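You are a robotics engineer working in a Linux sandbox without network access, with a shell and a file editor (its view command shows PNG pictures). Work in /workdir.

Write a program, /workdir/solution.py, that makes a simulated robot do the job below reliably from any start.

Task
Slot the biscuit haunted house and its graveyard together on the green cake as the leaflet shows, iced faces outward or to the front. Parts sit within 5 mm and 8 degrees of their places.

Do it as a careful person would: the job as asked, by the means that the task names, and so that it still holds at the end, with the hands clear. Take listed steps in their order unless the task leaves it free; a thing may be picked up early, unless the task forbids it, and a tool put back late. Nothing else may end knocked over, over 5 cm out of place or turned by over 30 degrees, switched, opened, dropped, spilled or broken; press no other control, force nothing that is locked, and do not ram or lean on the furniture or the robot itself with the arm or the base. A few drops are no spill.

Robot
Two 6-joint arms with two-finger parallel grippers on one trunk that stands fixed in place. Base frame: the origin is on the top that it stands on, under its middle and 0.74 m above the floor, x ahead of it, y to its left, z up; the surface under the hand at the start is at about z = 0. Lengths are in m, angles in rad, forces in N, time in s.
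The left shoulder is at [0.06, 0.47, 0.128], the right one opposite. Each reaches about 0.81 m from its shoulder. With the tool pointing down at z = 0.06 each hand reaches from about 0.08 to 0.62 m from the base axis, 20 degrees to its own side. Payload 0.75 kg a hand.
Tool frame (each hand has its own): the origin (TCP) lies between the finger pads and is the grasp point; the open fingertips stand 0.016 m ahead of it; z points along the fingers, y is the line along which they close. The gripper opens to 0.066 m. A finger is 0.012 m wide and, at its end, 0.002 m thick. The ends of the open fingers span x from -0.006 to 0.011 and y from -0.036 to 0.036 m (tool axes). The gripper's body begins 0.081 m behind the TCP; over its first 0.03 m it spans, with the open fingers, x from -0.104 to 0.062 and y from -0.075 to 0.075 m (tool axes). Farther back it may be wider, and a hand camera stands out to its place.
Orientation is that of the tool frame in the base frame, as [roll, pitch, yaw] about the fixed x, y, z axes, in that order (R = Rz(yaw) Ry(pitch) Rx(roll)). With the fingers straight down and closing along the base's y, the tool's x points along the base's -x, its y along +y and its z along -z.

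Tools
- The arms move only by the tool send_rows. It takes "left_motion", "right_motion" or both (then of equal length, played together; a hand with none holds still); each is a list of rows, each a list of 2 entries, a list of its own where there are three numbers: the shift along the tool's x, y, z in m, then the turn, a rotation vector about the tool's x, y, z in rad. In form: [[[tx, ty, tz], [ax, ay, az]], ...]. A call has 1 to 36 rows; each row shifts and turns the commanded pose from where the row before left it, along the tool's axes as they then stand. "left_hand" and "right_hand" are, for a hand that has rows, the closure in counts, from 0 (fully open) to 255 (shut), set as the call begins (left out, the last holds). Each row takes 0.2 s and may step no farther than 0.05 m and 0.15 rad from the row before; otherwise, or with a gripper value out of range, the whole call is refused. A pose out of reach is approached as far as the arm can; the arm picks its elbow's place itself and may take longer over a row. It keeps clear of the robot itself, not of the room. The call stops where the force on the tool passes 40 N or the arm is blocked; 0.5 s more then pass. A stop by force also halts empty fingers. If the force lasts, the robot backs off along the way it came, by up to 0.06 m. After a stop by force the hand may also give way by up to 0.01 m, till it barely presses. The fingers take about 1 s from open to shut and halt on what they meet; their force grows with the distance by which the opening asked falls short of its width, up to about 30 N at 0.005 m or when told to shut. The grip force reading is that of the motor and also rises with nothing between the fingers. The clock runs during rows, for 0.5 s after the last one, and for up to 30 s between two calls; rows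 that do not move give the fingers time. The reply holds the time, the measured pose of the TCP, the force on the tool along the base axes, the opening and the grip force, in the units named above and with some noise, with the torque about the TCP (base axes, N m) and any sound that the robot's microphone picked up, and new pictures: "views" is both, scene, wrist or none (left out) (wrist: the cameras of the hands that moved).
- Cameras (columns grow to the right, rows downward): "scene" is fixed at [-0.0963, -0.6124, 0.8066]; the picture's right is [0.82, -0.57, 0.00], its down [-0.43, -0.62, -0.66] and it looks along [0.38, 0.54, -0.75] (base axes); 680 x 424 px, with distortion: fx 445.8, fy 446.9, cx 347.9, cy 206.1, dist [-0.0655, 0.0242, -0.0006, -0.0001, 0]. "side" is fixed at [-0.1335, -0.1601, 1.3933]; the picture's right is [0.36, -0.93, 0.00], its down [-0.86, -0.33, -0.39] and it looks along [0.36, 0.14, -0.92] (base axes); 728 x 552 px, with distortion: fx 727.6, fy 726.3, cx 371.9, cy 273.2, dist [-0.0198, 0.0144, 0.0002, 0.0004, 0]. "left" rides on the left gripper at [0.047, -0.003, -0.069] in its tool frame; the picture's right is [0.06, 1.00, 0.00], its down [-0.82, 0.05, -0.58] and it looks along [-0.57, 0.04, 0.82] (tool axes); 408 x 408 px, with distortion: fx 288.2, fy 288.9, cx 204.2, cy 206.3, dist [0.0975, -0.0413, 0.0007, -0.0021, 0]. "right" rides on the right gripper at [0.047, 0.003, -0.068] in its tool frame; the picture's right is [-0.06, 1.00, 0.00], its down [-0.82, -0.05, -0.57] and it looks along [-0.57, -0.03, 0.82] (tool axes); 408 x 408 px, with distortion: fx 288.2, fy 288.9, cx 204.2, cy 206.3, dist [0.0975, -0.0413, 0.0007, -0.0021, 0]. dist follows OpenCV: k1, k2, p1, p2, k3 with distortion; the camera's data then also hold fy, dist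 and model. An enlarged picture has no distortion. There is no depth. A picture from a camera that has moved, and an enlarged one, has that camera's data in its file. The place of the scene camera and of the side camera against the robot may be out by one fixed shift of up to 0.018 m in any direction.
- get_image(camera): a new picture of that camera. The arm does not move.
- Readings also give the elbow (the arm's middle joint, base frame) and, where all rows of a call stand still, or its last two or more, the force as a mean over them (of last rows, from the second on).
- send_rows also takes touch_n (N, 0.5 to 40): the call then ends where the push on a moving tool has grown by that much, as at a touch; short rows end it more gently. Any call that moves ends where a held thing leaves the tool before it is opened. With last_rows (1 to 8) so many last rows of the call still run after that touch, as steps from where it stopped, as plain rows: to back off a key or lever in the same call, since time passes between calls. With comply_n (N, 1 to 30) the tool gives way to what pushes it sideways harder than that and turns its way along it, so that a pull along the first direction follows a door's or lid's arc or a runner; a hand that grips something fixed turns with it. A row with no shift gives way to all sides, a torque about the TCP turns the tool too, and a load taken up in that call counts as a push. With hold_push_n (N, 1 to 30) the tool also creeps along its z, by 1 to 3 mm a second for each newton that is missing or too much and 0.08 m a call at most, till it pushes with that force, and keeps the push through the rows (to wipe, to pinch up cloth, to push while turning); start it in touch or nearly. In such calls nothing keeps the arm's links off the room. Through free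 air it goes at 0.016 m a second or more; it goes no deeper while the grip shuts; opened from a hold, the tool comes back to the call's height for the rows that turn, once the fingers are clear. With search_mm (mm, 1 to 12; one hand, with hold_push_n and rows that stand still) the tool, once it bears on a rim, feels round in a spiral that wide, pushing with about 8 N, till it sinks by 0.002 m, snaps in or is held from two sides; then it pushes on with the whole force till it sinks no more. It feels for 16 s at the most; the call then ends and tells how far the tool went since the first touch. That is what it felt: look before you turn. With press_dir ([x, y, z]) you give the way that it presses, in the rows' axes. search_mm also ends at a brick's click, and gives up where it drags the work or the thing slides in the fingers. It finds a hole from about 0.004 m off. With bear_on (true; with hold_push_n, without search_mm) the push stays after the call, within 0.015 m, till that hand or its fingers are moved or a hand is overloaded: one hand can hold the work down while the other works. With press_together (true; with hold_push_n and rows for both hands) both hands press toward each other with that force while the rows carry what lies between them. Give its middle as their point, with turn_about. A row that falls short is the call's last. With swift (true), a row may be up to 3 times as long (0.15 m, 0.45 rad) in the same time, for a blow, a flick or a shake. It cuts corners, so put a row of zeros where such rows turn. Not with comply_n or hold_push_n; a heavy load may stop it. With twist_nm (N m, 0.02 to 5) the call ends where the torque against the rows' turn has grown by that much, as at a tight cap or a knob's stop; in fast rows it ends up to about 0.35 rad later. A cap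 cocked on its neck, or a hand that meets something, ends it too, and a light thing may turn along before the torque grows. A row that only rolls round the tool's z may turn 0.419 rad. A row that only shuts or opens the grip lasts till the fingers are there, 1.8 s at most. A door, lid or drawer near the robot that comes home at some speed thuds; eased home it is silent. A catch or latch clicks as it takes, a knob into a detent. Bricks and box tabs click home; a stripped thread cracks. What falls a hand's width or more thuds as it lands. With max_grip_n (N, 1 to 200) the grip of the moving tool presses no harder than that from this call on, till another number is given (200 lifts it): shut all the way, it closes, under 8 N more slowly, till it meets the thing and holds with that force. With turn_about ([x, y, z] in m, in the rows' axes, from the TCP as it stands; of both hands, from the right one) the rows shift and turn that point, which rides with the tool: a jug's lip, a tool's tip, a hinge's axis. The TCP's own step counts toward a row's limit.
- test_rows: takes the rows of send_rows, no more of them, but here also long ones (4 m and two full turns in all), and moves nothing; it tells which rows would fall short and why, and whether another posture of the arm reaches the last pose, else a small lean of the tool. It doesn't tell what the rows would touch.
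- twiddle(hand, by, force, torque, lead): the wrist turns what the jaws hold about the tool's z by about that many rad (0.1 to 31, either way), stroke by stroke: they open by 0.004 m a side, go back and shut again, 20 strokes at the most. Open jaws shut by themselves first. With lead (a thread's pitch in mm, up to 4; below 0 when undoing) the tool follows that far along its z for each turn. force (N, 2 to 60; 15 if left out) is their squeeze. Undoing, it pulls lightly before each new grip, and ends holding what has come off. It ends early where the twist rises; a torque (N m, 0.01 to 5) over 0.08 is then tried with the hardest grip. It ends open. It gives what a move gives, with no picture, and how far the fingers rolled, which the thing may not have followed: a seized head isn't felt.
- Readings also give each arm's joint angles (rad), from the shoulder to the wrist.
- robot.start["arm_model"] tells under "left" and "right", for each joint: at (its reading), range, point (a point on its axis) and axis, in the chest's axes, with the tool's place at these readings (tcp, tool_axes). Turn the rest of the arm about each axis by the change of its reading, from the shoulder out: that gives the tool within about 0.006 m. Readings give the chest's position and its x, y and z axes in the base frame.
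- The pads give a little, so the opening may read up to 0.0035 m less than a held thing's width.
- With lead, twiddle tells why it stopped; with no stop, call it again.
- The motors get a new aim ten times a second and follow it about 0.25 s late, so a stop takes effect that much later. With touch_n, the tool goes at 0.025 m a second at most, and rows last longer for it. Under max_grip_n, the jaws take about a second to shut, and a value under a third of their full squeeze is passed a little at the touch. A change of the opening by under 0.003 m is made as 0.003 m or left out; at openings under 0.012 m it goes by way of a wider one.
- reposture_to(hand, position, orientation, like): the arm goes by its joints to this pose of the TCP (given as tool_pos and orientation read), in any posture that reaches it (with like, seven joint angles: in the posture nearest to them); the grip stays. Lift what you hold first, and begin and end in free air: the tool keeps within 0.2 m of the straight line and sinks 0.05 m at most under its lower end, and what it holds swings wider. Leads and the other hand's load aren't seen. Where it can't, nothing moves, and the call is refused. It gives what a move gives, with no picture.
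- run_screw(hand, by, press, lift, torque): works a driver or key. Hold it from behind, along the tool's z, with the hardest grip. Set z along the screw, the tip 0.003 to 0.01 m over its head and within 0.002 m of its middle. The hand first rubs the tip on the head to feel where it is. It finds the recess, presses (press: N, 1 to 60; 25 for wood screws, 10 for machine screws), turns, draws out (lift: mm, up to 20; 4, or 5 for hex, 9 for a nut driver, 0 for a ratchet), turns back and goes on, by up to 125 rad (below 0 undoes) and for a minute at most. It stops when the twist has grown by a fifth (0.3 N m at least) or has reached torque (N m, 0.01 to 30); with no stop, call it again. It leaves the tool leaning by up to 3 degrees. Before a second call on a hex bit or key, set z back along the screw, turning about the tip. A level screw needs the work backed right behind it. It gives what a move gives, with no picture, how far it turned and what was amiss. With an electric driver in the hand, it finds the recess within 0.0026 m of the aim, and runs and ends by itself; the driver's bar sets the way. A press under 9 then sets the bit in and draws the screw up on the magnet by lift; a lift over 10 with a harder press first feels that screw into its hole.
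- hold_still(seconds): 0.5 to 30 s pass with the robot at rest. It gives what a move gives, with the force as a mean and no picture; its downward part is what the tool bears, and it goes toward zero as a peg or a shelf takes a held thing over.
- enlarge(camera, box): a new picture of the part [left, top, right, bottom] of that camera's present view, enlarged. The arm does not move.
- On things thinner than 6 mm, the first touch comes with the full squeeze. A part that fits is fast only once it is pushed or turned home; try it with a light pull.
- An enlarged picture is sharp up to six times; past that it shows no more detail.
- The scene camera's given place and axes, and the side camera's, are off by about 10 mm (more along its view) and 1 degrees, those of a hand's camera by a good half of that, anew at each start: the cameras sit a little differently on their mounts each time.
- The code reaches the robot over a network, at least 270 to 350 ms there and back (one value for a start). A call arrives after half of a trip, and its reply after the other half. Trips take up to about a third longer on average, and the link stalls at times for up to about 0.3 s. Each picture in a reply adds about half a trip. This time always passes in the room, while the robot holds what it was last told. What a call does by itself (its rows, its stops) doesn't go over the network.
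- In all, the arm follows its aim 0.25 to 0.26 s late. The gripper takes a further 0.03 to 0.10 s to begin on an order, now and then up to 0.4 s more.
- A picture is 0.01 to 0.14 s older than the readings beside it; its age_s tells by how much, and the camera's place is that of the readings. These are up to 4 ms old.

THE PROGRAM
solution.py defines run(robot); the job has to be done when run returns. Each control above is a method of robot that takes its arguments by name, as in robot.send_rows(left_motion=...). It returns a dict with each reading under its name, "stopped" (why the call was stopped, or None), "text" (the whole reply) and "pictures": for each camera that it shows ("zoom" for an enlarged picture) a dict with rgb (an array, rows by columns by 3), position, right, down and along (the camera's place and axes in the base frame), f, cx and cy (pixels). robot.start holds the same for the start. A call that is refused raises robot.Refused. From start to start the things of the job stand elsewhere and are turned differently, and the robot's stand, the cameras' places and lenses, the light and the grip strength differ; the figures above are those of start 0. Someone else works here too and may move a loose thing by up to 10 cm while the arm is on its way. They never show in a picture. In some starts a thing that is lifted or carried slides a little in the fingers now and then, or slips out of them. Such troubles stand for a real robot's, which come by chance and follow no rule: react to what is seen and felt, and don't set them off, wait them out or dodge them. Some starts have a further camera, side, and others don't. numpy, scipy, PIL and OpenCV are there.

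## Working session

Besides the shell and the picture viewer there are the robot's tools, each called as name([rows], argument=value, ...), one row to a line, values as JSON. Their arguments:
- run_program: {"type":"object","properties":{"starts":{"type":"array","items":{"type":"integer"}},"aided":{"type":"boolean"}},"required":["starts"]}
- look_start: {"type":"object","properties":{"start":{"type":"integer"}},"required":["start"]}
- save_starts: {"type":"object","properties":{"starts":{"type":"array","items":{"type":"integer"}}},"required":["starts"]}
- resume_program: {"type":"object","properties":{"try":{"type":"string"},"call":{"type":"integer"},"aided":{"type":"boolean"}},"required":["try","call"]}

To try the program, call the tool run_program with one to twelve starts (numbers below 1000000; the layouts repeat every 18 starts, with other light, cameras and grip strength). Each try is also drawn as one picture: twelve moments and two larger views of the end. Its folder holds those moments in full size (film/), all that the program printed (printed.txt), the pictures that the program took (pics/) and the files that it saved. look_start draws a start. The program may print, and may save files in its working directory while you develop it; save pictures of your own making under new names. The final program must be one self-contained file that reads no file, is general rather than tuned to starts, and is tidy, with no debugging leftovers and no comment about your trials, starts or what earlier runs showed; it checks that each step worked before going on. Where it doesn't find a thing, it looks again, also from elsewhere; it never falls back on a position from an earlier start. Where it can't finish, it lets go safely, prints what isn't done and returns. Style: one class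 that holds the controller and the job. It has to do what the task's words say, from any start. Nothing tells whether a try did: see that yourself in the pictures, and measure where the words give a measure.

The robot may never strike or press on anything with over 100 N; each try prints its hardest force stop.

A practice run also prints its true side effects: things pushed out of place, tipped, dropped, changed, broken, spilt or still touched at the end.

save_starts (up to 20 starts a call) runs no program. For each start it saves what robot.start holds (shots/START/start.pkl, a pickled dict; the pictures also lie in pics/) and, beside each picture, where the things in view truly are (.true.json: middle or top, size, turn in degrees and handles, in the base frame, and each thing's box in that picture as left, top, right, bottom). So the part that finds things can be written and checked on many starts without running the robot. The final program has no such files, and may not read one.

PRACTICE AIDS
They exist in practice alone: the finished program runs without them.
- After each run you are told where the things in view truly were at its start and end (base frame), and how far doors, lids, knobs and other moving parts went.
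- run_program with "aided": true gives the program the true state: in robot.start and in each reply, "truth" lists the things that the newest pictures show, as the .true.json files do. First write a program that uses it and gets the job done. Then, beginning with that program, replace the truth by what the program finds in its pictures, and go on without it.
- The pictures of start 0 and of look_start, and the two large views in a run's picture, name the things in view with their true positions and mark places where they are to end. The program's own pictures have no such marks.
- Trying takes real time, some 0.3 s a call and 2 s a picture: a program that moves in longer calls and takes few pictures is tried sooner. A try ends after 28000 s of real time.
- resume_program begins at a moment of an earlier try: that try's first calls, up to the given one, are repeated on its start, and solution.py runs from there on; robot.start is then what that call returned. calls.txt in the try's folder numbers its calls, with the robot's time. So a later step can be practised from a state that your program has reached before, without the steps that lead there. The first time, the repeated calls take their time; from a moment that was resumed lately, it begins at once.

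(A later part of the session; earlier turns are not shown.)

```bash
cd /workdir/dev; cat src/e_hand* src/m_motion*
```

```text
# ---------------------------------------------------------------- the robot's own shape (mm)

PINCH = np.array([4.5, 0, 14]) * MM
WIDE_OPEN, GRIP_LIMIT, FIRM_GRIP = 66 * MM, 4, 1.8
HANDOVER_COST = 5
HAND_BLOCKS = [block(-22, 23, -76, 76, -101, -70), block(22, 65, -12, 12, -93, -70),
               block(-112, -39, -28, 28, -140, -92), block(-39, 33, -32, 32, -230, -84)]
FINGER_BLOCKS = [block(-2, 11, 0, 4, 12, 17.5), block(-4, 13, 0, 8, 3, 12), block(-9, 15, 1, 13, -8, 3),
                 block(-15, 19, 2, 20, -26, -8), block(-26, 28, 2, 26, -72, -26)]
UPPER_BLOCKS = [block(-22, 22, -25, 25, 0, 315), block(-10, 90, -35, 35, 270, 330)]
FOREARM_BLOCKS = [block(-22, 22, -25, 25, 0, 150), block(-32, 32, -36, 36, 150, 310)]
PEDESTAL = [prism(circle(0, 0, 112, 8), -128, -95), prism(circle(0, 0, 72, 8), -95, 35),
            block(-205, 0, -45, 45, -128, -80)]
POLE = [(prism(circle(5, 0, 55), 0, 75), HERE), (block(-25, 25, -25, 25, 0, 700), pose(0.02 * X) @ spin(Y, -0.32)),
        (block(-190, -50, -70, 70, 590, 740), HERE)]
MIRROR = np.diag([1.0, -1.0, 1.0, 1.0])

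HAND_BALLS = np.vstack([balls_of(b, size, 5) for b, size in zip(HAND_BLOCKS, (27, 23, 26, 36))])
JUTTING_BALLS = np.vstack([balls_of(b, 27) for b in HAND_BLOCKS[:3]])
FINGER_BALLS = np.vstack([balls_of(b, size) for b, size in zip(FINGER_BLOCKS, (4.5, 8, 12, 17, 23))])
UPPER_BALLS = np.vstack([balls_of(b, size, 2) for b, size in zip(UPPER_BLOCKS, (45, 33))])[3:]
FOREARM_BALLS = np.vstack([balls_of(b, size, 3) for b, size in zip(FOREARM_BLOCKS, (45, 55))])


def finger_poses(gap):
    return [side @ pose(gap / 2 * Y) for side in (HERE, MIRROR)]


def finger_solids(T, gap):
    return [(b, T @ F) for b in FINGER_BLOCKS for F in finger_poses(gap)]


def hand_solids(T, gap):
    return [(b, T) for b in HAND_BLOCKS] + finger_solids(T, gap)


def hand_balls(gap):
    return np.vstack([HAND_BALLS] + [moved_balls(F, FINGER_BALLS) for F in finger_poses(gap)])


def random_grips(shape, random):
    """Tool poses, in a part's frame, that pinch its faces from all sides, and the cost of each."""
    count = 500 if shape.round else 24000
    points = random.uniform(*shape.box, (count, 3)) * (1, 1, 0)
    base = spin(X, 90 * DEG) @ spin(Z, math.pi * random.integers(0, 2, count)) @ pose(-PINCH)
    grips = spin(Z, random.uniform(-math.pi, math.pi, count)) @ base
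    if shape.round:
        return pose(shape.centre) @ spin(Y, random.uniform(0, 2 * math.pi, count)) @ grips @ pose(2 * MM * Z), np.zeros(count)
    grips = pose(points) @ grips
    pad = apply(grips, PINCH + np.array([(0, 0, 0), (-4, 0, 2), (4, 0, 2)]) * MM)
    depth = -from_outline(shape, pad)
    keep = (depth[:, 0] > 3 * MM) & (depth.min(axis=1) > 0)
    grips, depth = grips[keep][:12000], depth[keep][:12000]
    keep = room_of(moved_balls(grips, HAND_BALLS), [(shape, HERE)], 5 * MM) > 2 * MM
    cost = short_of(depth, 7 * MM, 4 * MM).mean(axis=1) + (way_out(shape, grips) / 0.08) ** 2
    return grips[keep], cost[keep]


def way_out(shape, grips):
    """How far the tool has to draw back till its fingers are clear of the part."""
    local = apply(invert(grips), shape.balls[:, :3])
    deep = np.where(abs(local[..., 0]) < 35 * MM, shape.balls[:, 3] - local[..., 2], 0)
    return deep.max(axis=-1) + 32 * MM


def drawn_back(T, distance):
    return T @ pose(-np.multiply.outer(distance, Z))


def leverage(shape, T, grips):
    """The cost of a part's weight twisting it in the fingers, while it is at this pose."""
    lever = (T[..., :3, :3] @ (shape.centre - apply(grips, PINCH))[..., None])[..., 0]
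    return (length(lever[..., :2]) * (shape.area + 0.003) / 4e-4) ** 2 + short_of(-lever[..., 2], 0.01, 0.03)


class Builder:
    """Controls both arms and builds the house. A step that fails raises RuntimeError."""

    def __init__(self, robot):
        self.robot = robot
        self.random = np.random.default_rng(0)
        self.arms = self.left, self.right = [self.new_arm(name) for name in ("left", "right")]
        self.cake, self.sightings = None, []
        self.racks = {}
        self.parts = [Record(kind=kind, shape=SHAPES[kind], rack=side, seat=standing(x, y, 6), pose=None, place=None)
                      for side, seats in SEATS.items() for kind, x, y in seats]
        self.parts.append(Record(kind="pumpkin", shape=SHAPES["pumpkin"], rack=None, pose=None, place=None))

    # ------------------------------------------------------------ arms: state

    def new_arm(self, name):
        """An arm's state. Its errors are the joints' offsets, the camera's and the shoulder's;
        its grip is the tool's pose in the frame of the part that it holds, its load."""
        start = self.robot.start
        shoulder = np.add(start["chest position"], start["arm_model"][name]["point"][1])
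        side = np.sign(shoulder[1])
        arm = Record(name=name, side=side, shoulder=shoulder, errors=np.zeros(15), load=None, grip=None,
                     way_back=None,
                     signs=np.array([-side, 1, 1, -side, 1, -side]), lens=make_view(start["pictures"][name]))
        self.read(arm, start)
        arm.aim = arm.joints + give(arm.joints)[0]
        arm.mount = invert(shifted(chain(arm.joints)[0], shoulder)) @ arm.lens.pose
        return arm

    def read(self, arm, reply):
        """Takes the joint angles from a reply, sharpened by the finer reading of the tool."""
        q = np.delete(reply[arm.name + "_joint angles"], 2) * arm.signs
        T = shifted(chain(q)[0], arm.shoulder)
        R = Rotation.from_euler("xyz", reply[arm.name + "_orientation"]).as_matrix()
        miss = np.r_[reply[arm.name + "_tool_pos"] - T[:3, 3], turn_vector(R @ T[:3, :3].T)]
        J, weight = jacobian(q), np.repeat([50.0, 0.4], 3)
        arm.joints = q + np.linalg.solve(J.T @ (weight[:, None] * J) + np.eye(6), J.T @ (weight * miss))
        arm.gap, arm.squeeze = reply[arm.name + "_finger_gap"], reply[arm.name + "_grasp_force"]

    def other(self, arm):
        return self.right if arm is self.left else self.left

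    def frames(self, arm, q):
        """Where the upper arm, the forearm and the tool truly are at these joint readings."""
        return [shifted(F, arm.shoulder + arm.errors[12:]) for F in frames(q + arm.errors[:6])]

    def tool(self, arm, q=None):
        return self.frames(arm, arm.joints if q is None else q)[2]

    def mount(self, arm):
        return arm.mount @ twist(arm.errors[6:12])

    def joints(self, arm, T):
        """The joint readings at which the tool is truly at this pose."""
        return joints_for(shifted(T, -arm.shoulder - arm.errors[12:])) - arm.errors[:6]

    def holder(self, part):
        return next((arm for arm in self.arms if arm.load is part), None)

    def where(self, part):
        arm = self.holder(part)
        return self.tool(arm) @ invert(arm.grip) if arm else part.pose

    # ------------------------------------------------------------ arms: moving

    def send(self, arm, aims, **options):
        """Sends rows that lead the arm's aim through these joint angles."""
        rows, reached, before = [], [], arm.aim
        for aim in aims:
            far, turned = apart(frames(before)[2], frames(aim)[2])
            steps = np.linspace(before, aim, 2 + int(max(far / 0.046, turned / 0.138)))
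            poses = frames(steps)[2]
            rows += [untwist(step).round(7).reshape(2, 3).tolist() for step in invert(poses[:-1]) @ poses[1:]]
            reached += list(steps[1:])
            before = aim
        for first in range(0, len(rows), 36):
            reply = self.robot.send_rows(**{arm.name + "_motion": rows[first:first + 36]}, **options)
            for each in self.arms:
                self.read(each, reply)
            arm.aim = reached[min(first + 36, len(rows)) - 1]
            if reply["stopped"] or "out of reach" in reply["text"]:
                self.note("stop", arm.name, reply["stopped"], reply["text"][-400:], arm.joints, arm.aim)
                arm.aim = arm.joints + give(arm.joints)[0]
                raise RuntimeError(f"the {arm.name} arm stopped: {reply['stopped'] or 'out of reach'}")

    def follow(self, arm, path, **options):
        """Moves through joint angles, leading each joint by its sag and friction, then lets the
        aim rest where the joints hold still. What is missed corrects the reckoned aim."""
        aims, way, before = [], np.zeros(6), arm.joints
        for q in path:
            sag, friction = give(q)
            way = np.where(abs(q - before) > 1e-5, np.sign(q - before), way)
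            aims.append(q + sag + way * friction)
            before = q
        self.send(arm, aims + [aims[-1]] * 2 + [path[-1] + sag], **options)
        arm.aim = arm.aim - 0.6 * (path[-1] - arm.joints)

    def slide(self, arm, *goals, step=0.015):
        """Moves the tool in straight lines through some poses."""
        path, start = [], self.tool(arm)
        for goal in goals:
            far, turned = apart(start, goal)
            count = 1 + int(1.8 * max(far / step, turned / (6 * step)))
            path += [self.joints(arm, blend(start, goal, t)) for t in eased(count)]
            start = goal
        if abs(np.diff([arm.joints] + path, axis=0)).max() > 0.5:
            raise RuntimeError(f"the {arm.name} arm cannot go straight there")
        self.follow(arm, path)

    def settle(self, arm, goal, frame, within, tries=8):
        """Nudges the fewest joints, again and again, till a frame that rides with the tool is at
        its goal within so many mm along, and mrad about, its axes."""
        scale = np.array(within) * MM
        for attempt in range(tries + 1):
            F = self.tool(arm) @ frame
            miss = untwist(invert(F) @ goal @ frame) / scale
            if abs(miss).max() < 1 + 0.1 * attempt or attempt == tries:
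                self.note("settled", arm.name, attempt, miss * within)
                return
            J = np.kron(np.eye(2), F[:3, :3].T) @ jacobian(arm.joints + arm.errors[:6], frame[:3, 3]) / scale[:, None]
            A = J * JOINT_SETS[:, None]
            nudges = np.linalg.solve(A.swapaxes(1, 2) @ A + 400 * np.eye(6), (miss @ A)[..., None])[..., 0]
            risk = JOINT_SETS @ (((J * NUDGE_NOISE) ** 2).sum(axis=0) + 1e-3)
            self.follow(arm, [arm.joints + nudges[np.argmin(length(miss - nudges @ J.T) ** 2 + risk)]])

    def set_fingers(self, arm, gap, force=200):
        if abs(gap - arm.gap) > 3 * MM:
            counts = int(round(255 * (1 - gap / WIDE_OPEN)))
            self.send(arm, [arm.aim], max_grip_n=force, **{arm.name + "_hand": counts})

    # ------------------------------------------------------------ arms: keeping clear

    def things(self, *without):
        """The solids of the job that no hand holds."""
        solids = [(CAKE, self.cake)] + [(RACK, T) for T in self.racks.values()]
        return solids + [(part.shape, part.pose) for part in self.parts if part.pose is not None
                         and not self.holder(part) and not any(part is other for other in without)]

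    def surroundings(self, *without):
        """All that stands still. Till a rack is found, its whole side is kept clear of."""
        solids = self.things(*without) + [(shape, self.cake @ T) for shape, T in ROOM] + POLE
        return solids + [(RACK_ZONES[side], self.cake) for side in SEATS if side not in self.racks]

    def body(self, arm, q=None, gap=None):
        """The solids of an arm, now or at these joint readings."""
        upper, fore, tool = self.frames(arm, arm.joints if q is None else q)
        return ([(b, upper) for b in UPPER_BLOCKS] + [(b, fore) for b in FOREARM_BLOCKS]
                + hand_solids(tool, arm.gap if gap is None else gap))

    def loaded_body(self, arm):
        return self.body(arm) + ([(arm.load.shape, self.where(arm.load))] if arm.load else [])

    def room(self, arm, q, solids, gap=None):
        """For a stack of joint readings, how far the arm is from the solids and from itself.
        Without a gap, the hand is as it is now, with its load."""
        upper, fore, tool = self.frames(arm, q)
        balls = hand_balls(arm.gap if gap is None else gap)
        if gap is None and arm.load:
            balls = np.vstack([balls, moved_balls(invert(arm.grip), arm.load.shape.balls)])
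        hand = moved_balls(tool, balls)
        links = np.hstack([moved_balls(upper, UPPER_BALLS), moved_balls(fore, FOREARM_BALLS)])
        pedestals = [(b, pose(each.shoulder)) for b in PEDESTAL for each in self.arms]
        itself = np.minimum(
            room_of(moved_balls(invert(upper) @ tool, balls), [(b, HERE) for b in UPPER_BLOCKS], 0.02),
            room_of(moved_balls(invert(fore) @ tool, JUTTING_BALLS), [(FOREARM_BLOCKS[1], HERE)], 0.02) + 5 * MM)
        return np.min([room_of(hand, solids + pedestals, 0.02), room_of(links, solids, 0.02), itself], axis=0)

    def strain(self, arm, stages, cost, gap, solids, least=2 * MM):
        """Adds to the costs of some choices what the postures and the tight spots of their tool
        poses cost, stage by stage; infinite where one is out of reach or too near something."""
        cost, q = np.array(cost, float), np.zeros((len(stages), len(cost), 6))
        spare, room = np.full((2, len(cost)), 1.0)
        left = np.flatnonzero(np.isfinite(cost))
        for k, poses in enumerate(stages):
            q[k, left] = self.joints(arm, poses[left])
            spare[left] = np.minimum(spare[left], spare_travel(q[k, left]))
            left = left[(spare[left] > 0.03) & (abs(q[k, left] - q[0, left]).max(axis=1) < 1.2)]
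        for k in range(len(stages)):
            room[left] = np.minimum(room[left], self.room(arm, q[k, left], solids, gap))
            left = left[room[left] > least]
        total = np.full(len(cost), np.inf)
        total[left] = (cost + short_of(spare, 0.4, 0.25) + short_of(room, least + 7 * MM, 4 * MM))[left]
        return total

    def route(self, arm, goal, margin):
        """Corners of a free way to some joint angles, or None. Next to its ends the way may be
        as tight as they are."""
        solids = self.surroundings() + self.loaded_body(self.other(arm))
        nodes = np.array([arm.joints, goal])
        tight = self.room(arm, nodes, solids) - 1.5 * MM

        def free(q):
            away = length((q[:, None] - nodes[:2]) * JOINT_TRAVEL)
            return self.room(arm, q, solids) > np.minimum((tight + 0.12 * away).min(axis=1), margin)

        known = {}
        for spread in (0, 0.03, 0.06, 0.1, 0.15, 0.2):
            if spread:
                share = np.clip(self.random.uniform(-0.3, 1.3, (250, 1)), 0, 1)
                q = arm.joints + share * (goal - arm.joints) + self.random.normal(0, 2 * spread, (250, 6)) * (0, 0, 0, 1, 1, 1)
                q = self.joints(arm, shifted(self.tool(arm, q), self.random.normal(spread * Z, 0.7 * spread, (250, 3))))
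                q = q[spare_travel(q) > 0.05]
                nodes = np.vstack([nodes, q[free(q)][:16]])
            ways = length((nodes[:, None] - nodes) * JOINT_TRAVEL)
            while True:
                costs = ways + 0.03
                for pair, is_free in known.items():
                    costs[pair] *= is_free
                totals, before = dijkstra(costs, indices=0, return_predecessors=True)
                if not np.isfinite(totals[1]):
                    break
                corners = [1]
                while corners[0]:
                    corners.insert(0, before[corners[0]])
                for a, b in zip(corners, corners[1:]):
                    if (a, b) not in known:
                        known[a, b] = free(np.linspace(nodes[a], nodes[b], 3 + int(ways[a, b] / 0.008))).all()
                    if not known[a, b]:
                        break
                else:
                    return nodes[corners]
        return None

    def travel(self, arm, goal, make_room=True):
        """Moves to joint angles by a free way; the other arm makes room if it has to."""
        other = self.other(arm)
        crowded = make_room and self.room(arm, goal[None], self.loaded_body(other))[0] < 12 * MM
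        corners = None if crowded else self.route(arm, goal, 14 * MM)
        if corners is None and make_room:
            self.park(other)
            corners = self.route(arm, goal, 14 * MM)
        if corners is None:
            corners = self.route(arm, goal, 6 * MM)
        if corners is None:
            raise RuntimeError(f"the {arm.name} arm has no free way")
        self.note("travel", arm.name, len(corners), goal, self.tool(arm, goal)[:3, 3] * 1e3)
        path = []
        for start, end in zip(corners, corners[1:]):
            count = 2 + int(1.8 * max(length((end - start) * JOINT_TRAVEL) / 0.04, abs(end - start).max() / 0.14))
            path += [start + (end - start) * t for t in eased(count)]
        self.follow(arm, path)

    def park(self, arm):
        """Takes the arm to its own side, clear of the work."""
        height = 0.33 if arm.load else 0.26
        T = pose((0.35, arm.side * 0.36, height), about(Y, 165 * DEG))
        if apart(T, self.tool(arm))[0] > 0.02:
            self.travel(arm, self.joints(arm, T), make_room=False)
```

```bash
cd /workdir/dev; cat src/n_look* src/p_job*
```

```text
    # ------------------------------------------------------------ looking

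    def look(self, arm, around=None):
        """A picture from the hand's camera, enlarged round some points if they are given, with
        the camera's true pose."""
        box = None
        if around is not None:
            arm.lens.pose = self.tool(arm) @ self.mount(arm)
            pixels, width = project(arm.lens, around), arm.lens.rgb.shape[1]
            finest = width * arm.lens.focal[0] / (2500 * length(around.mean(axis=0) - arm.lens.pose[:3, 3]))
            half = max(np.ptp(pixels, axis=0).max() + 40, finest) / 2
            if half < 0.42 * width:
                middle = np.clip((pixels.min(axis=0) + pixels.max(axis=0)) / 2, half, width - half)
                box = [int(v) for v in (*(middle - half), *(middle + half))]
        if box:
            view = make_view(self.robot.enlarge(camera=arm.name, box=box)["pictures"]["zoom"])
        else:
            view = make_view(self.robot.get_image(camera=arm.name)["pictures"][arm.name])
        arm.joints = joints_for(shifted(view.pose @ invert(arm.mount), -arm.shoulder))
        view.arm, view.joints, view.pose = arm, arm.joints, self.tool(arm) @ self.mount(arm)
        view.vague = finger_solids(self.tool(arm), arm.gap) + self.body(self.other(arm))
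        return view

    def vantage(self, arm, points, solids, normal=None, near=0.15, far=0.34, steep=(12, 70), unlike=()):
        """Joint angles, best first, from which the hand's camera sees the first of some sets of
        points, and if it can the others; it faces them along their normal."""
        count, focus = 3000, np.vstack(points).mean(axis=0)
        rise, heading = self.random.uniform(*steep, count) * DEG, self.random.uniform(-math.pi, math.pi, count)
        distance = self.random.uniform(near, far, count)
        R = about(Z, heading) @ about(Y, 90 * DEG + rise) @ about(Z, self.random.uniform(-math.pi, math.pi, count))
        sight = R[..., 2]
        cameras = pose(focus - distance[:, None] * sight, R @ about(X, -14 * DEG))
        tools = cameras @ invert(self.mount(arm))
        cost = 0.6 * (distance / 0.2) ** 2
        if normal is not None:
            cost += short_of(abs(sight @ normal), 0.75, 0.22)
        for eye in unlike:
            cost += short_of(length(cameras[:, :3, 3] - eye), 0.15, 0.06)
        q = self.joints(arm, tools)
        cost += length((q - arm.joints) * JOINT_TRAVEL)
        cost[spare_travel(q) < 0.1] = np.inf
        cost[np.argsort(cost)[500:]] = np.inf
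        cost = self.strain(arm, [tools], cost, WIDE_OPEN, solids, 11 * MM)
        best = np.argsort(cost)[:min(120, np.isfinite(cost).sum())]
        for k, group in enumerate(points):
            local = apply(invert(cameras[best]), group)
            x, y = local[..., 0] / local[..., 2], local[..., 1] / local[..., 2]
            seen = (abs(x) < 0.66) & (abs(y) < 0.66) & ((y < -0.2) | (abs(x) < 0.33))
            seen &= ~hidden(solids, np.repeat(cameras[best, :3, 3], len(group), axis=0),
                            np.tile(group, (len(best), 1)), -0.7 * MM).reshape(seen.shape)
            cost[best] += (2.5 if k else 7) * (1 - seen.mean(axis=1))
        best = best[np.argsort(cost[best])]
        self.note("vantage", arm.name, len(best), cost[best[:1]], distance[best[:1]], rise[best[:1]] / DEG, heading[best[:1]] / DEG)
        return q[best]

    def go_and_face(self, arm, points, solids=(), **options):
        """Takes the arm to where its camera sees the points."""
        solids = self.surroundings() + list(solids)
        choices = self.vantage(arm, points, solids, **options)
        if not len(choices):
            raise RuntimeError(f"the {arm.name} camera cannot get a view")
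        self.set_fingers(arm, WIDE_OPEN)
        self.travel(arm, choices[0], make_room=not self.other(arm).load)

    def in_view(self):
        """All solids of the job that may hide one another."""
        return self.things() + [(arm.load.shape, self.where(arm.load)) for arm in self.arms if arm.load]

    def true_up(self, view):
        """Corrects a picture's pose by the cake's edges in it."""
        T, solids = self.cake, self.in_view()[1:]
        edges = visible_edges(view, [(CAKE, T)], T, solids)
        fit = refine([(view, edges)], T, [1.2 * MM] * 3 + [0.003] * 3, (5, 4, 3, 2, 2))
        self.note("true up", view.arm.name, round(fit.support, 2), fit.count, untwist(invert(T) @ fit.pose) * 1e3)
        view.pose = T @ invert(fit.pose) @ view.pose
        return view

    def fit_part(self, part, views, T, spread, pivot=(0, 0, 0)):
        """Fits a part's pose to pictures. It may differ from T by about the spread: mm along and
        degrees about the part's own axes, at the pivot."""
        spread = np.array(spread) * np.repeat([MM, DEG], 3)
        others = [solid for solid in self.things(part)]
        frame = T @ pose(pivot)

        def sights(F):
            solid = (part.shape, F @ pose(-np.asarray(pivot)))
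            return [(view, visible_edges(view, [solid], F, others + [solid])) for view in views]

        starts = [frame]
        if spread[:3].max() > 1.6 * MM:
            turns = np.vstack([np.zeros(3), self.random.normal(0, 1, (24, 3))]) * spread[3:]
            steps = [(frame[:3, k] * 1.3 * MM, int(2 * spread[k] / (1.3 * MM))) for k in range(3)]
            starts.append(search(sights(frame), [frame @ pose(R=turn(v)) for v in turns], grid(*steps), 1.6))
        fits = []
        for F in starts:
            F = refine(sights(F), F, spread, (5, 4, 3), frame).pose
            fits.append(refine(sights(F), F, spread, (3, 2, 2), frame))
        fit = max(fits, key=lambda fit: fit.support)
        self.note("fit", part.kind, [round(f.support, 2) for f in fits], fit.count, untwist(invert(frame) @ fit.pose) * np.repeat([1e3, 1 / DEG], 3))
        fit.pose = fit.pose @ pose(-np.asarray(pivot))
        self.keep("fit", views, part.kind, T, fit.pose, others)
        return fit

    # ------------------------------------------------------------ calibrating

    def calibrate(self):
        """Fits both arms' errors and the cake's pose to all sightings of the cake."""
        spread = np.r_[ARM_SPREAD, ARM_SPREAD, 0.1, 0.1, 0.002, 0.3]
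        for _ in range(6):
            known = np.r_[self.left.errors, self.right.errors, 0, 0, self.cake[2, 3] - CAKE_TOP, 0]
            H, g = np.diag(spread ** -2.0), known / spread ** 2
            for seen in self.sightings:
                arm = seen.arm
                camera = self.tool(arm, seen.joints) @ self.mount(arm)
                miss = untwist(invert(self.cake @ seen.camera) @ camera)
                to_camera = np.kron(np.eye(2), camera[:3, :3].T)
                J, first = np.zeros((6, 34)), 0 if arm is self.left else 15
                J[:, first:first + 6] = to_camera @ jacobian(seen.joints + arm.errors[:6], self.mount(arm)[:3, 3])
                J[:, first + 6:first + 12] = np.eye(6)
                J[:, first + 12:first + 15] = to_camera[:, :3]
                J[:, 30:33] = -to_camera[:, :3]
                J[:, 33] = -to_camera @ np.r_[np.cross(Z, camera[:3, 3] - self.cake[:3, 3]), Z]
                seen.misfit = math.sqrt(miss @ seen.weight @ miss / 6)
                weight = seen.weight / math.hypot(1, seen.misfit / 2)
                H, g = H + J.T @ weight @ J, g + J.T @ weight @ miss
            step = -np.linalg.solve(H, g)
            self.left.errors, self.right.errors = self.left.errors + step[:15], self.right.errors + step[15:30]
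            self.cake = flat_pose(*(self.cake[:3, 3] + step[30:33]), yaw_of(self.cake) + step[33])

    def add_sighting(self, view, fit):
        """Keeps where a picture puts its camera relative to the cake, and how surely."""
        camera = invert(fit.pose) @ view.pose
        R, p = camera[:3, :3], camera[:3, 3]
        to_cake = np.block([[R, np.cross(np.eye(3), p) @ R], [np.zeros((3, 3)), R]])
        covariance = 3 * np.linalg.inv(to_cake.T @ fit.information @ to_cake) + np.diag(VIEW_SPREAD ** 2)
        if not self.sightings:
            self.cake = flat_pose(*fit.pose[:2, 3], CAKE_TOP, yaw_of(fit.pose))
        self.sightings.append(Record(arm=view.arm, joints=view.joints, camera=camera, weight=np.linalg.inv(covariance)))
        self.calibrate()

    def rough_cake(self, *views):
        """Where the green patch in some pictures puts the cake, or None."""
        masks, grounds = zip(*[from_above(view, np.float32(greenness(view.rgb) > 0.22), CAKE_TOP) for view in views])
        cover, T = match_slab(np.max(masks, axis=0), grounds[0], CAKE, np.arange(-30, 31, 3) * DEG)
        return T if cover > 0.25 else None

    def find_cake(self, view, near):
        """Fits the cake to a hand's picture, though the camera's pose is only roughly known."""
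        poses = [near @ turned_at(CAKE_MIDDLE, flat_pose(0, 0, z, yaw))
                 for yaw in np.arange(-15, 16, 2.5) * DEG for z in (-0.02, 0, 0.02)]
        green = Record(**vars(view))
        green.tones = np.clip(greenness(view.rgb), 0, 0.4)
        T = search([(green, visible_edges(view, [(CAKE, near)], near))], poses,
                   grid((4 * MM * X, 15), (4 * MM * Y, 15)), 2.5)
        for reaches in ((9, 7, 5, 4, 3, 2), (3, 2, 2)):
            fit = refine([(view, visible_edges(view, [(CAKE, T)], T, self.in_view()[1:]))], T, [0.02] * 3 + [0.1] * 3, reaches)
            T = fit.pose
        self.note("cake", view.arm.name, round(fit.support, 2), fit.count, untwist(invert(near) @ fit.pose) * 1e3)
        return fit if fit.support > 0.6 and fit.count > 120 else None

    def cake_view(self, arm, tried):
        """A posture that shows the cake from well above all things, unlike those tried."""
        count, target = 4000, apply(self.cake, CAKE_MIDDLE)
        rise, heading, roll = self.random.uniform((40, -90, -180), (85, 90, 180), (count, 3)).T * DEG
        R = about(Z, heading) @ about(Y, 90 * DEG + rise) @ about(Z, roll)
        tools = pose(target - self.random.uniform(0.27, 0.34, (count, 1)) * R[..., 2], R) @ invert(self.mount(arm))
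        q, hand = self.joints(arm, tools), apply(tools, hand_balls(WIDE_OPEN)[:, :3])
        low, high = hand.min(axis=1), hand.max(axis=1)
        q = q[(spare_travel(q) > 0.15) & (abs(q[:, 3]) < 1.3) & (low[:, 2] > 0.21) & (low[:, 0] > 0.1)
              & (high[:, 0] < target[0] + 0.07) & (arm.side * tools[:, 1, 3] > -0.1)]
        q = q[self.room(arm, q, self.surroundings() + self.body(self.other(arm))) >= 0.02]
        weights = np.array([3, 2, 2, 1.5, 1.5, 0.7])
        if not tried:
            return q[np.argmin(length((q - np.median(q, axis=0)) * weights))]
        return q[np.argmax(length((q[:, None] - np.array(tried)) * weights).min(axis=1))]

    def learn_arms(self):
        """Finds the cake and looks at it from many postures, till both arms are calibrated."""
        self.cake = self.rough_cake(*map(make_view, self.robot.start["pictures"].values()))
        if self.cake is None:
            self.cake = flat_pose(0.36, 0.1, CAKE_TOP, 0)
        for arm in self.arms:
            self.park(arm)
        for arm in self.arms:
            tried, seen = [], 0
            while seen < 7:
                if len(tried) == 16:
                    raise RuntimeError("the cake is not to be seen")
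                tried.append(self.cake_view(arm, tried))
                self.travel(arm, tried[-1])
                view = self.look(arm)
                near = self.cake if seen else self.rough_cake(view)
                fit = self.find_cake(view, near) if near is not None else None
                if fit:
                    self.add_sighting(view, fit)
                    seen += 1
            self.note("errors", arm.errors * 1e3, self.cake[:3, 3] * 1e3, yaw_of(self.cake) / DEG, np.array([s.misfit for s in self.sightings]))
            self.park(arm)

    # ------------------------------------------------------------ finding things

    def rack_members(self, side, T):
        return [(RACK, T)] + [(part.shape, T @ part.seat) for part in self.parts if part.rack == side]

    def fit_rack(self, side, view, T, shift, yaw):
        """Fits a rack with its parts to a picture, within this shift and yaw of T; whether it was there."""
        def sights(T):
            members = self.rack_members(side, T)
            return [(view, visible_edges(view, members, T, members))]

        step = 4 * MM if shift > 0.02 else 1.5 * MM
        poses = [T @ turned_at(RACK.middle, spin(Z, a)) for a in np.arange(-yaw, yaw + 1e-6, step / 0.12)]
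        start = T
        T = search(sights(T), poses, grid((step * X, int(shift / step)), (step * Y, int(shift / step))), 2.5)
        for reaches in ((7, 5, 4, 3), (3, 2, 2)):
            fit = refine(sights(T), T, (0.01, 0.01, 0.5 * MM, 0.001, 0.001, 0.1), reaches)
            T = flat_pose(*fit.pose[:2, 3], 0, yaw_of(fit.pose))
        self.note("rack", side, round(fit.support, 2), fit.count, untwist(invert(start) @ T) * 1e3)
        self.keep("rack", [view], side, start, T, self.rack_members(side, T))
        if fit.support < 0.5:
            return False
        self.racks[side] = T
        for part in self.parts:
            if part.rack == side:
                part.pose = T @ part.seat
        return True

    def find_rack(self, arm):
        """Looks for the rack on an arm's side of the cake."""
        zone, eyes = RACK_ZONES[arm.name], []
        near = self.racks.get(arm.name, self.cake @ pose(zone.middle * (1, 1, 0) - RACK.middle * (1, 1, 0) - CAKE_TOP * Z))
        for _ in range(4):
            points = apply(near, RACK.middle + grid((0.06 * X, 2), (0.06 * Y, 2)) + 0.16 * Z)
            self.go_and_face(arm, [points - 0.12 * Z], near=0.3, far=0.38, steep=(50, 75), unlike=eyes)
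            view = self.look(arm)
            if self.fit_rack(arm.name, view, near, 0.11, 30 * DEG):
                return
            eyes.append(view.pose[:3, 3])
        raise RuntimeError(f"the {arm.name} rack is not to be seen")

    # ------------------------------------------------------------ planning

    def opening(self, part):
        return 50 * MM if part.shape.round else 22 * MM

    def goals(self, place):
        """The poses that a place stands for, moved along with the parts that carry it."""
        carriers = [part for part in self.parts if part.kind in place.on]
        goals = [self.cake @ T for T in place.poses]
        if not carriers:
            return goals
        seat = place.poses[0][2, 3] * Y + 0.03 * Y
        meant = np.array([apply(self.cake @ part.place.poses[0], seat) for part in carriers])
        found = np.array([apply(part.pose, seat) for part in carriers])
        yaw = 0.0
        if len(carriers) == 2:
            yaw = np.cross(unit(meant[1] - meant[0]), unit(found[1] - found[0]))[2]
        motion = pose((found - meant).mean(axis=0)) @ turned_at(meant.mean(axis=0), spin(Z, yaw))
        return [motion @ T for T in goals]

    def above(self, place, goal, lift):
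        """A part's pose on its way down; it is skewed till shortly before it engages."""
        skew = place.skew * (lift > place.mouth + 6 * MM)
        return pose(goal[:3, 3] + lift * Z, about(Z, skew) @ goal[:3, :3])

    def taking_cost(self, arm, part, grips, cost):
        T, out = part.pose @ grips, way_out(part.shape, grips)
        stages = [T, drawn_back(T, out), drawn_back(T, out / 2), shifted(T, 0.05 * Z)]
        return self.strain(arm, stages, cost + leverage(part.shape, part.pose, grips), self.opening(part),
                           self.surroundings(part))

    def putting_cost(self, arm, part, place, goal, grips, cost, least=2 * MM):
        T, out = goal @ grips, way_out(part.shape, grips)
        stages = [T, drawn_back(T, out), drawn_back(T, out / 2)]
        stages += [self.above(place, goal, lift) @ grips for lift in np.linspace(place.clear, place.mouth + 8 * MM, 3)]
        return self.strain(arm, stages, cost + leverage(part.shape, goal, grips), self.opening(part),
                           self.surroundings(part), least)

    def plan_handover(self, part, giver, first, first_cost, second, second_cost):
        """The best grips for both hands, and a pose of the part at which both can hold it."""
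        taker, gap, best = self.other(giver), self.opening(part), Record(cost=np.inf)
        a, b = [self.random.permutation(np.argsort(cost)[:min(1500, np.isfinite(cost).sum())])[:250]
                for cost in (first_cost, second_cost)]
        a, b = [index.ravel() for index in np.meshgrid(a, b)]
        cosine = (first[a, :3, 2] * second[b, :3, 2]).sum(axis=1)
        cost = first_cost[a] + second_cost[b] + short_of(cosine, -0.5, 0.5)
        order = np.argsort(np.where(cosine < 0.4, cost, np.inf))[:min(6000, (cosine < 0.4).sum())]
        a, b, cost = a[order], b[order], cost[order]
        room = room_of(moved_balls(invert(first[a]) @ second[b], hand_balls(gap)), hand_solids(HERE, gap), 0.015)
        cost = np.where(room > 4 * MM, cost + short_of(room, 12 * MM, 5 * MM), np.inf)
        solids, count = self.surroundings(part), 300
        for k in np.argsort(cost)[:min(12, np.isfinite(cost).sum())]:
            if cost[k] > best.cost:
                break
            A, B = first[a[k]], second[b[k]]
            down = unit(A[:3, 2] + B[:3, 2])
            across = unit(A[:3, 2] - B[:3, 2]) * -giver.side
            level = pose(R=np.array([np.cross(across, -down), across, -down])) @ pose(-part.shape.centre)
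            yaw, roll = self.random.uniform(-1, 1, (2, count)) * [[1.2], [0.7]]
            T = pose(self.random.uniform((0.16, -0.15, 0.1), (0.38, 0.15, 0.3), (count, 3))) @ spin(Z, yaw) @ spin(X, roll) @ level
            total = cost[k] + (leverage(part.shape, T, A) + leverage(part.shape, T, B)) / 2 + 3 * T[:, 2, 3]
            total[room_of(moved_balls(T, part.shape.balls), solids) < 0.03] = np.inf
            for arm, G in ((giver, A), (taker, B)):
                total = self.strain(arm, [T @ G, drawn_back(T @ G, way_out(part.shape, G))], total, gap, solids, 12 * MM)
            for n in np.argsort(total)[:4]:
                body = self.body(giver, self.joints(giver, T[n] @ A), gap)
                if total[n] < best.cost and self.room(taker, self.joints(taker, T[n] @ B)[None], body, gap)[0] > 4 * MM:
                    best = Record(cost=total[n], arm=giver, grip=A, meeting=T[n], second=B)
        best.cost += HANDOVER_COST
        return best

    def plan(self, part, place):
        """The cheapest way to take a part to a place: an arm and its grip, and either the goal, or
        a meeting with the other hand and that hand's grip."""
        grips, quality = random_grips(part.shape, self.random)
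        holder = self.holder(part)
        if holder:
            firsts = [(holder, holder.grip[None], np.zeros(1))]
        else:
            firsts = [(arm, grips, self.taking_cost(arm, part, grips, quality)) for arm in self.arms]
        firsts = [first for first in firsts if np.isfinite(first[2]).any()]
        best, goals = Record(cost=np.inf), self.goals(place)
        for arm, first, cost in firsts:
            for k, goal in enumerate(goals):
                total = self.putting_cost(arm, part, place, goal, first, cost, 0 if holder else 2 * MM)
                if total.min() < best.cost:
                    best = Record(cost=total.min(), arm=arm, grip=first[total.argmin()], meeting=None, goal=k)
        self.note("direct", part.kind, best.cost, [(f[0].name, np.isfinite(f[2]).sum()) for f in firsts])
        for arm, first, cost in firsts:
            if best.cost > cost.min() + HANDOVER_COST + 3:
                last = np.min([self.putting_cost(self.other(arm), part, place, goal, grips, quality) for goal in goals], axis=0)
                best = min(best, self.plan_handover(part, arm, first, cost, grips, last), key=lambda plan: plan.cost)
        if not np.isfinite(best.cost):
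            raise RuntimeError("no grip takes it there")
        self.note("plan", part.kind, best.arm.name, best.cost, "handover" if best.meeting is not None else "", apply(best.grip, PINCH) * 1e3, best.grip[:3, 2])
        return best
```

```bash
cd /workdir/dev; cat src/q_steps* dbg.py x5.py lg.sh
```

```text
    # ------------------------------------------------------------ handling a part

    def outline_points(self, part, T):
        return apply(T, part.shape.balls[:, :3])

    def holds(self, arm, part):
        return arm.squeeze > 0.4

    def close_on(self, arm, part):
        """Closes the fingers on a part. Shutting them would flatten it, so they are asked for its
        own thickness; they land within a millimetre of that, and try again till they press."""
        asked = part.shape.box[1, 2] * 2
        for _ in range(24):
            self.set_fingers(arm, asked, GRIP_LIMIT)
            self.note("closed", part.kind, asked * 1e3, arm.gap * 1e3, arm.squeeze)
            if arm.squeeze >= FIRM_GRIP:
                return
            if arm.gap < asked - 0.2 * MM:
                asked -= 0.25 * MM
            self.set_fingers(arm, asked + self.random.uniform(6, 8) * MM)
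        raise RuntimeError("the fingers did not close on it")

    def check_grip(self, arm, views, spread):
        """Measures how the part lies in the fingers; gives how far that was off (mm)."""
        part, tool = arm.load, self.tool(arm)
        before = tool @ invert(arm.grip)
        fit = self.fit_part(part, views, before, spread, apply(arm.grip, PINCH))
        if fit.support < 0.4 or fit.count < 25:
            raise RuntimeError("it is not to be seen in the fingers")
        arm.grip = invert(fit.pose) @ tool
        self.note("squeeze", arm.gap * 1e3, arm.squeeze)
        return length(self.outline_points(part, fit.pose) - self.outline_points(part, before)).max() / MM

    def pinch(self, arm, part, grip):
        """Goes in from the drawn-back pose and shuts the fingers lightly on the part."""
        at = self.where(part)
        goal, start = at @ grip, drawn_back(at @ grip, way_out(part.shape, grip))
        self.settle(arm, start, pose(PINCH), (3, 2, 4, 25, 25, 25), 3)
        arm.way_back = start
        self.slide(arm, goal)
        self.settle(arm, goal, pose(PINCH), (1.3, 0.6, 1.3, 15, 20, 15), 6)
        grip = invert(at) @ self.tool(arm)
        self.close_on(arm, part)
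        grip[2, 3] *= part.shape.round
        return grip

    def let_go(self, arm):
        """Opens the fingers and draws them off the part."""
        part = arm.load
        part.pose, arm.way_back = self.where(part), drawn_back(self.tool(arm), way_out(part.shape, arm.grip))
        arm.load = None
        self.set_fingers(arm, self.opening(part))
        self.go_back(arm)

    def go_back(self, arm):
        goal, arm.way_back = arm.way_back, None
        self.slide(arm, goal)

    def take(self, arm, part, grip):
        """Picks a part up, after a last look from close by."""
        self.set_fingers(arm, self.opening(part))
        self.travel(arm, self.joints(arm, drawn_back(part.pose @ grip, way_out(part.shape, grip))))
        view, before = self.look(arm), part.pose
        if part.rack and not self.fit_rack(part.rack, view, self.racks[part.rack], 9 * MM, 2.5 * DEG):
            self.find_rack(self.left if part.rack == "left" else self.right)
            raise RuntimeError("its rack has moved")
        spread = (2, 2, 2, 4, 4, 4) if part.shape.round else (0.7, 0.5, 1.5, 3, 1, 0.5)
        fit = self.fit_part(part, [view], part.pose, spread)
        if fit.support < 0.5:
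            raise RuntimeError("it is not where it was")
        part.pose = fit.pose
        arm.grip, arm.load, part.rack = self.pinch(arm, part, grip), part, None
        T = self.tool(arm)
        arm.way_back = None
        self.slide(arm, shifted(T, 20 * MM * Z), step=6 * MM)
        self.slide(arm, shifted(T, 50 * MM * Z))

    def hand_over(self, giver, meeting, grip):
        """Passes the load to the other hand, which takes it with this grip."""
        part, taker = giver.load, self.other(giver)
        self.travel(giver, self.joints(giver, meeting @ giver.grip))
        points = self.outline_points(part, self.where(part))
        self.go_and_face(taker, [points], self.loaded_body(giver), normal=meeting[:3, 2], steep=(0, 60))
        self.check_grip(giver, [self.look(taker, points)], (4, 4, 1.2, 2, 2, 5))
        goal, gap = self.where(part) @ grip, self.opening(part)
        if not np.isfinite(self.strain(taker, [goal[None]], [0], gap, self.body(giver, gap=gap), 0)[0]):
            raise RuntimeError("the hands would meet")
        self.set_fingers(taker, gap)
        self.travel(taker, self.joints(taker, drawn_back(goal, way_out(part.shape, grip))), make_room=False)
        self.check_grip(giver, [self.look(taker)], (0.7, 0.7, 1.5, 2, 2, 0.5))
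        taker.grip = self.pinch(taker, part, grip)
        taker.load, taker.way_back = part, None
        self.let_go(giver)

    def post_watcher(self, arm, place, goal):
        """Takes the free hand to where it sees the load go into its place."""
        part = arm.load
        mouth = self.above(place, goal, place.mouth + 3 * MM)
        tools = [self.tool(arm), mouth @ arm.grip, goal @ arm.grip]
        tools.append(drawn_back(tools[-1], way_out(part.shape, arm.grip)))
        solids = [(part.shape, mouth)] + [s for T in tools for s in self.body(arm, self.joints(arm, T), self.opening(part))]
        edges = apply(self.cake, CAKE.edges[:, :3])
        nearby = edges[np.argsort(length(edges - goal[:3, 3]))[:120:6]] + 2 * MM * Z
        faces = [self.outline_points(part, T) for T in (mouth, self.where(part))]
        self.go_and_face(self.other(arm), [faces[0], nearby, faces[1]], solids, normal=None if part.shape.round else goal[:3, 2])
        return np.vstack([faces[0], nearby])

    def both_views(self, arm, around):
        return [self.true_up(self.look(self.other(arm), around)), self.true_up(self.look(arm))]

    def put(self, arm, place, choice):
        """Lowers the load into its place, lets go, and checks that it sits there."""
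        part, watcher = arm.load, self.other(arm)
        goal = self.goals(place)[choice]

        def at(lift):
            return self.above(place, goal, lift) @ arm.grip

        self.travel(arm, self.joints(arm, at(place.clear)))
        around = self.post_watcher(arm, place, goal)
        view = self.true_up(self.look(watcher, np.vstack([around, self.outline_points(part, self.where(part))])))
        if self.check_grip(arm, [view], (4, 4, 1.2, 2, 2, 5)) > 3:
            if not np.isfinite(self.putting_cost(arm, part, place, goal, arm.grip[None], [0], 0)[0]):
                raise RuntimeError("it has shifted in the fingers")
        arm.way_back = at(place.clear)
        self.settle(arm, at(place.clear), invert(arm.grip), (2, 4, 2, 20, 20, 20), 3)
        self.slide(arm, at(place.mouth + 8 * MM))
        for _ in range(3):
            for _ in range(3):
                self.slide(arm, at(place.mouth + 3 * MM), step=5 * MM)
                views = self.both_views(arm, around)
                for carrier in self.parts:
                    if carrier.kind in place.on:
                        carrier.pose = self.fit_part(carrier, views, carrier.pose, (0.5, 0.3, 0.5, 1, 0.5, 0.2)).pose
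                goal = self.goals(place)[choice]
                if self.check_grip(arm, views, (2, 2, 1.2, 2, 2, 2)) < 3:
                    break
            self.settle(arm, at(place.mouth + 2 * MM), invert(arm.grip), (0.4, 0.9, 0.4, 10, 8, 8))
            self.slide(arm, at(place.mouth - 6 * MM), step=3 * MM)
            self.note("entered", untwist(invert(goal) @ self.where(part)) * 1e3)
            self.check_grip(arm, self.both_views(arm, around), (1.5, 3, 1.2, 2, 2, 3))
            self.note("found", untwist(invert(goal) @ self.where(part)) * 1e3)
            if self.where(part)[2, 3] - goal[2, 3] < place.mouth - 3.5 * MM:
                break
        else:
            raise RuntimeError("it does not go in")
        self.slide(arm, at(1 * MM), step=5 * MM)
        self.settle(arm, at(1 * MM), invert(arm.grip), (1.2, 1.0, 1.2, 15, 20, 15), 4)
        self.let_go(arm)
        fit = self.fit_part(part, self.both_views(arm, around), goal, (1.5, 3, 1.2, 3, 2, 3))
        off, askew = apart(fit.pose, goal, part.shape.centre)
        self.note("PLACED", part.kind, fit.support, untwist(invert(goal) @ fit.pose) * np.repeat([1e3, 1 / DEG], 3))
        part.pose = fit.pose
        if fit.support < 0.4 or off > 3.5 * MM or (askew > 5 * DEG and not part.shape.round):
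            raise RuntimeError("it does not sit right")
        part.place = place

    # ------------------------------------------------------------ the job

    def recover(self):
        """After trouble: notes what has left the fingers, and backs out of tight spots."""
        for arm in self.arms:
            if arm.load and not self.holds(arm, arm.load):
                arm.load.pose, arm.load = None, None
            if arm.way_back is not None:
                if not arm.load:
                    self.set_fingers(arm, max(arm.gap, 22 * MM))
                self.go_back(arm)

    def fill(self, place):
        """Brings a part of the right kind to a place; whether that worked."""
        part = None
        for _ in range(3):
            try:
                self.recover()
                if part is None or part.rack:
                    part = self.choose(place)
                if part.pose is None:
                    raise RuntimeError("lost")
                plan = self.plan(part, place)
                if not self.holder(part):
                    self.take(plan.arm, part, plan.grip)
                if plan.meeting is not None:
                    self.hand_over(plan.arm, plan.meeting, plan.second)
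                    plan = self.plan(part, place)
                if plan.meeting is None:
                    self.put(plan.arm, place, plan.goal)
                    return True
            except RuntimeError as trouble:
                print(f"{place.kind}: {trouble}")
                self.note("TROUBLE", place.kind, trouble)
        return False

    def choose(self, place):
        spare = [part for part in self.parts if part.kind == place.kind and not part.place]
        return spare[self.random.integers(len(spare))]

    def build(self, places=LEAFLET):
        self.learn_arms()
        for arm in self.arms:
            self.find_rack(arm)
        for place in places:
            if not self.fill(place):
                break
        for arm in self.arms:
            self.park(arm)


# ======== development only
import pickle, traceback, time, os
np.set_printoptions(precision=2, suppress=True, linewidth=220)
_LOG = open('log.txt', 'w'); _KEEP = open('keep.pkl', 'wb'); _T0 = time.time()
def _note(self, *a):
    print(getattr(self, 'calls', 0), *[round(float(x), 3) if isinstance(x, (float, np.floating)) else x for x in a], file=_LOG, flush=True)
Builder.note = _note
class Spy:
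    def __init__(s, robot):
        s.r = robot; s.start = robot.start; s.Refused = robot.Refused; s.n = 0; s.last = dict(robot.start); s.b = None; s.pics = 0; s.t = 0
    def __getattr__(s, name):
        def call(**k):
            t = time.time(); r = getattr(s.r, name)(**k); s.t += time.time() - t; s.n += 1; s.last.update(r)
            if r.get('pictures'): s.pics += 1
            if s.b is not None:
                s.b.calls = s.n
                odd = [l for l in r['text'].split('\n') if any(w in l.lower() for w in ('sound', 'heard', 'blocked', 'leant', 'thud', 'crack', 'left the')) and 'none' not in l.lower()]
                key = [''.join(c for c in l if not c.isdigit()) for l in odd]
                if odd and key != s.__dict__.get('key'): s.b.note('TEXT', odd)
                s.key = key
            return r
        return call
_IDS = {id(v): k for k, v in SHAPES.items()}; _IDS[id(CAKE)] = 'cake'; _IDS[id(RACK)] = 'rack'
for _k, _v in enumerate(FINGER_BLOCKS + HAND_BLOCKS + UPPER_BLOCKS + FOREARM_BLOCKS): _IDS[id(_v)] = _k
def _named(solids): return [(_IDS[id(s)], T) for s, T in solids]
def _keep(self, tag, views, name, prior, result, others):
    V = []
    for v in views:
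        d = {a: b for a, b in vars(v).items() if a in ('pose', 'focal', 'centre', 'dist')}
        d.update(jpg=cv2.imencode('.png', v.rgb.astype(np.uint8))[1], vague=_named(v.vague), arm=getattr(getattr(v, 'arm', None), 'name', '')); V.append(d)
    pickle.dump(dict(tag=tag, call=getattr(self, 'calls', 0), views=V, name=name, prior=prior, result=result, others=_named(others), cake=self.cake), _KEEP); _KEEP.flush()
Builder.keep = _keep
def make(robot):
    spy = Spy(robot); b = Builder(spy); spy.b = b; return b
def things(robot):
    t = robot.start['truth']; return t['things'] if isinstance(t, dict) else t
def finish(b):
    print('calls', b.robot.n, 'pics', b.robot.pics, 'robot s', round(b.robot.t), 'all s', round(time.time() - _T0), 'cpu', round(time.process_time()))
def run(robot):
    b = make(robot)
    try:
        b.learn_arms()
        for arm in b.arms: b.find_rack(arm)
        for place in LEAFLET:
            if place.kind != 'pumpkin':
                b.note('=====', place.kind); b.fill(place)
        b.recover()
        for arm in b.arms: b.park(arm)
    except Exception: traceback.print_exc(file=_LOG); print(traceback.format_exc()[-600:])
    finish(b)
#!/bin/bash
# lg.sh RUN from to : compact log
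f=$(ls -d /workdir/runs/$1*)/log.txt
awk -v a=${2:-0} -v b=${3:-99999} '$1+0>=a && $1+0<=b || $1!~/^[0-9]+$/' $f | awk '/ closed /{printf "%s/%s/%s ", $(NF-2),$(NF-1),$NF; c=1; next} {if(c){print ""; c=0}; print}' | sed 's/np.float64//g; s/np.int64//g; s/  */ /g' | cut -c1-300
```

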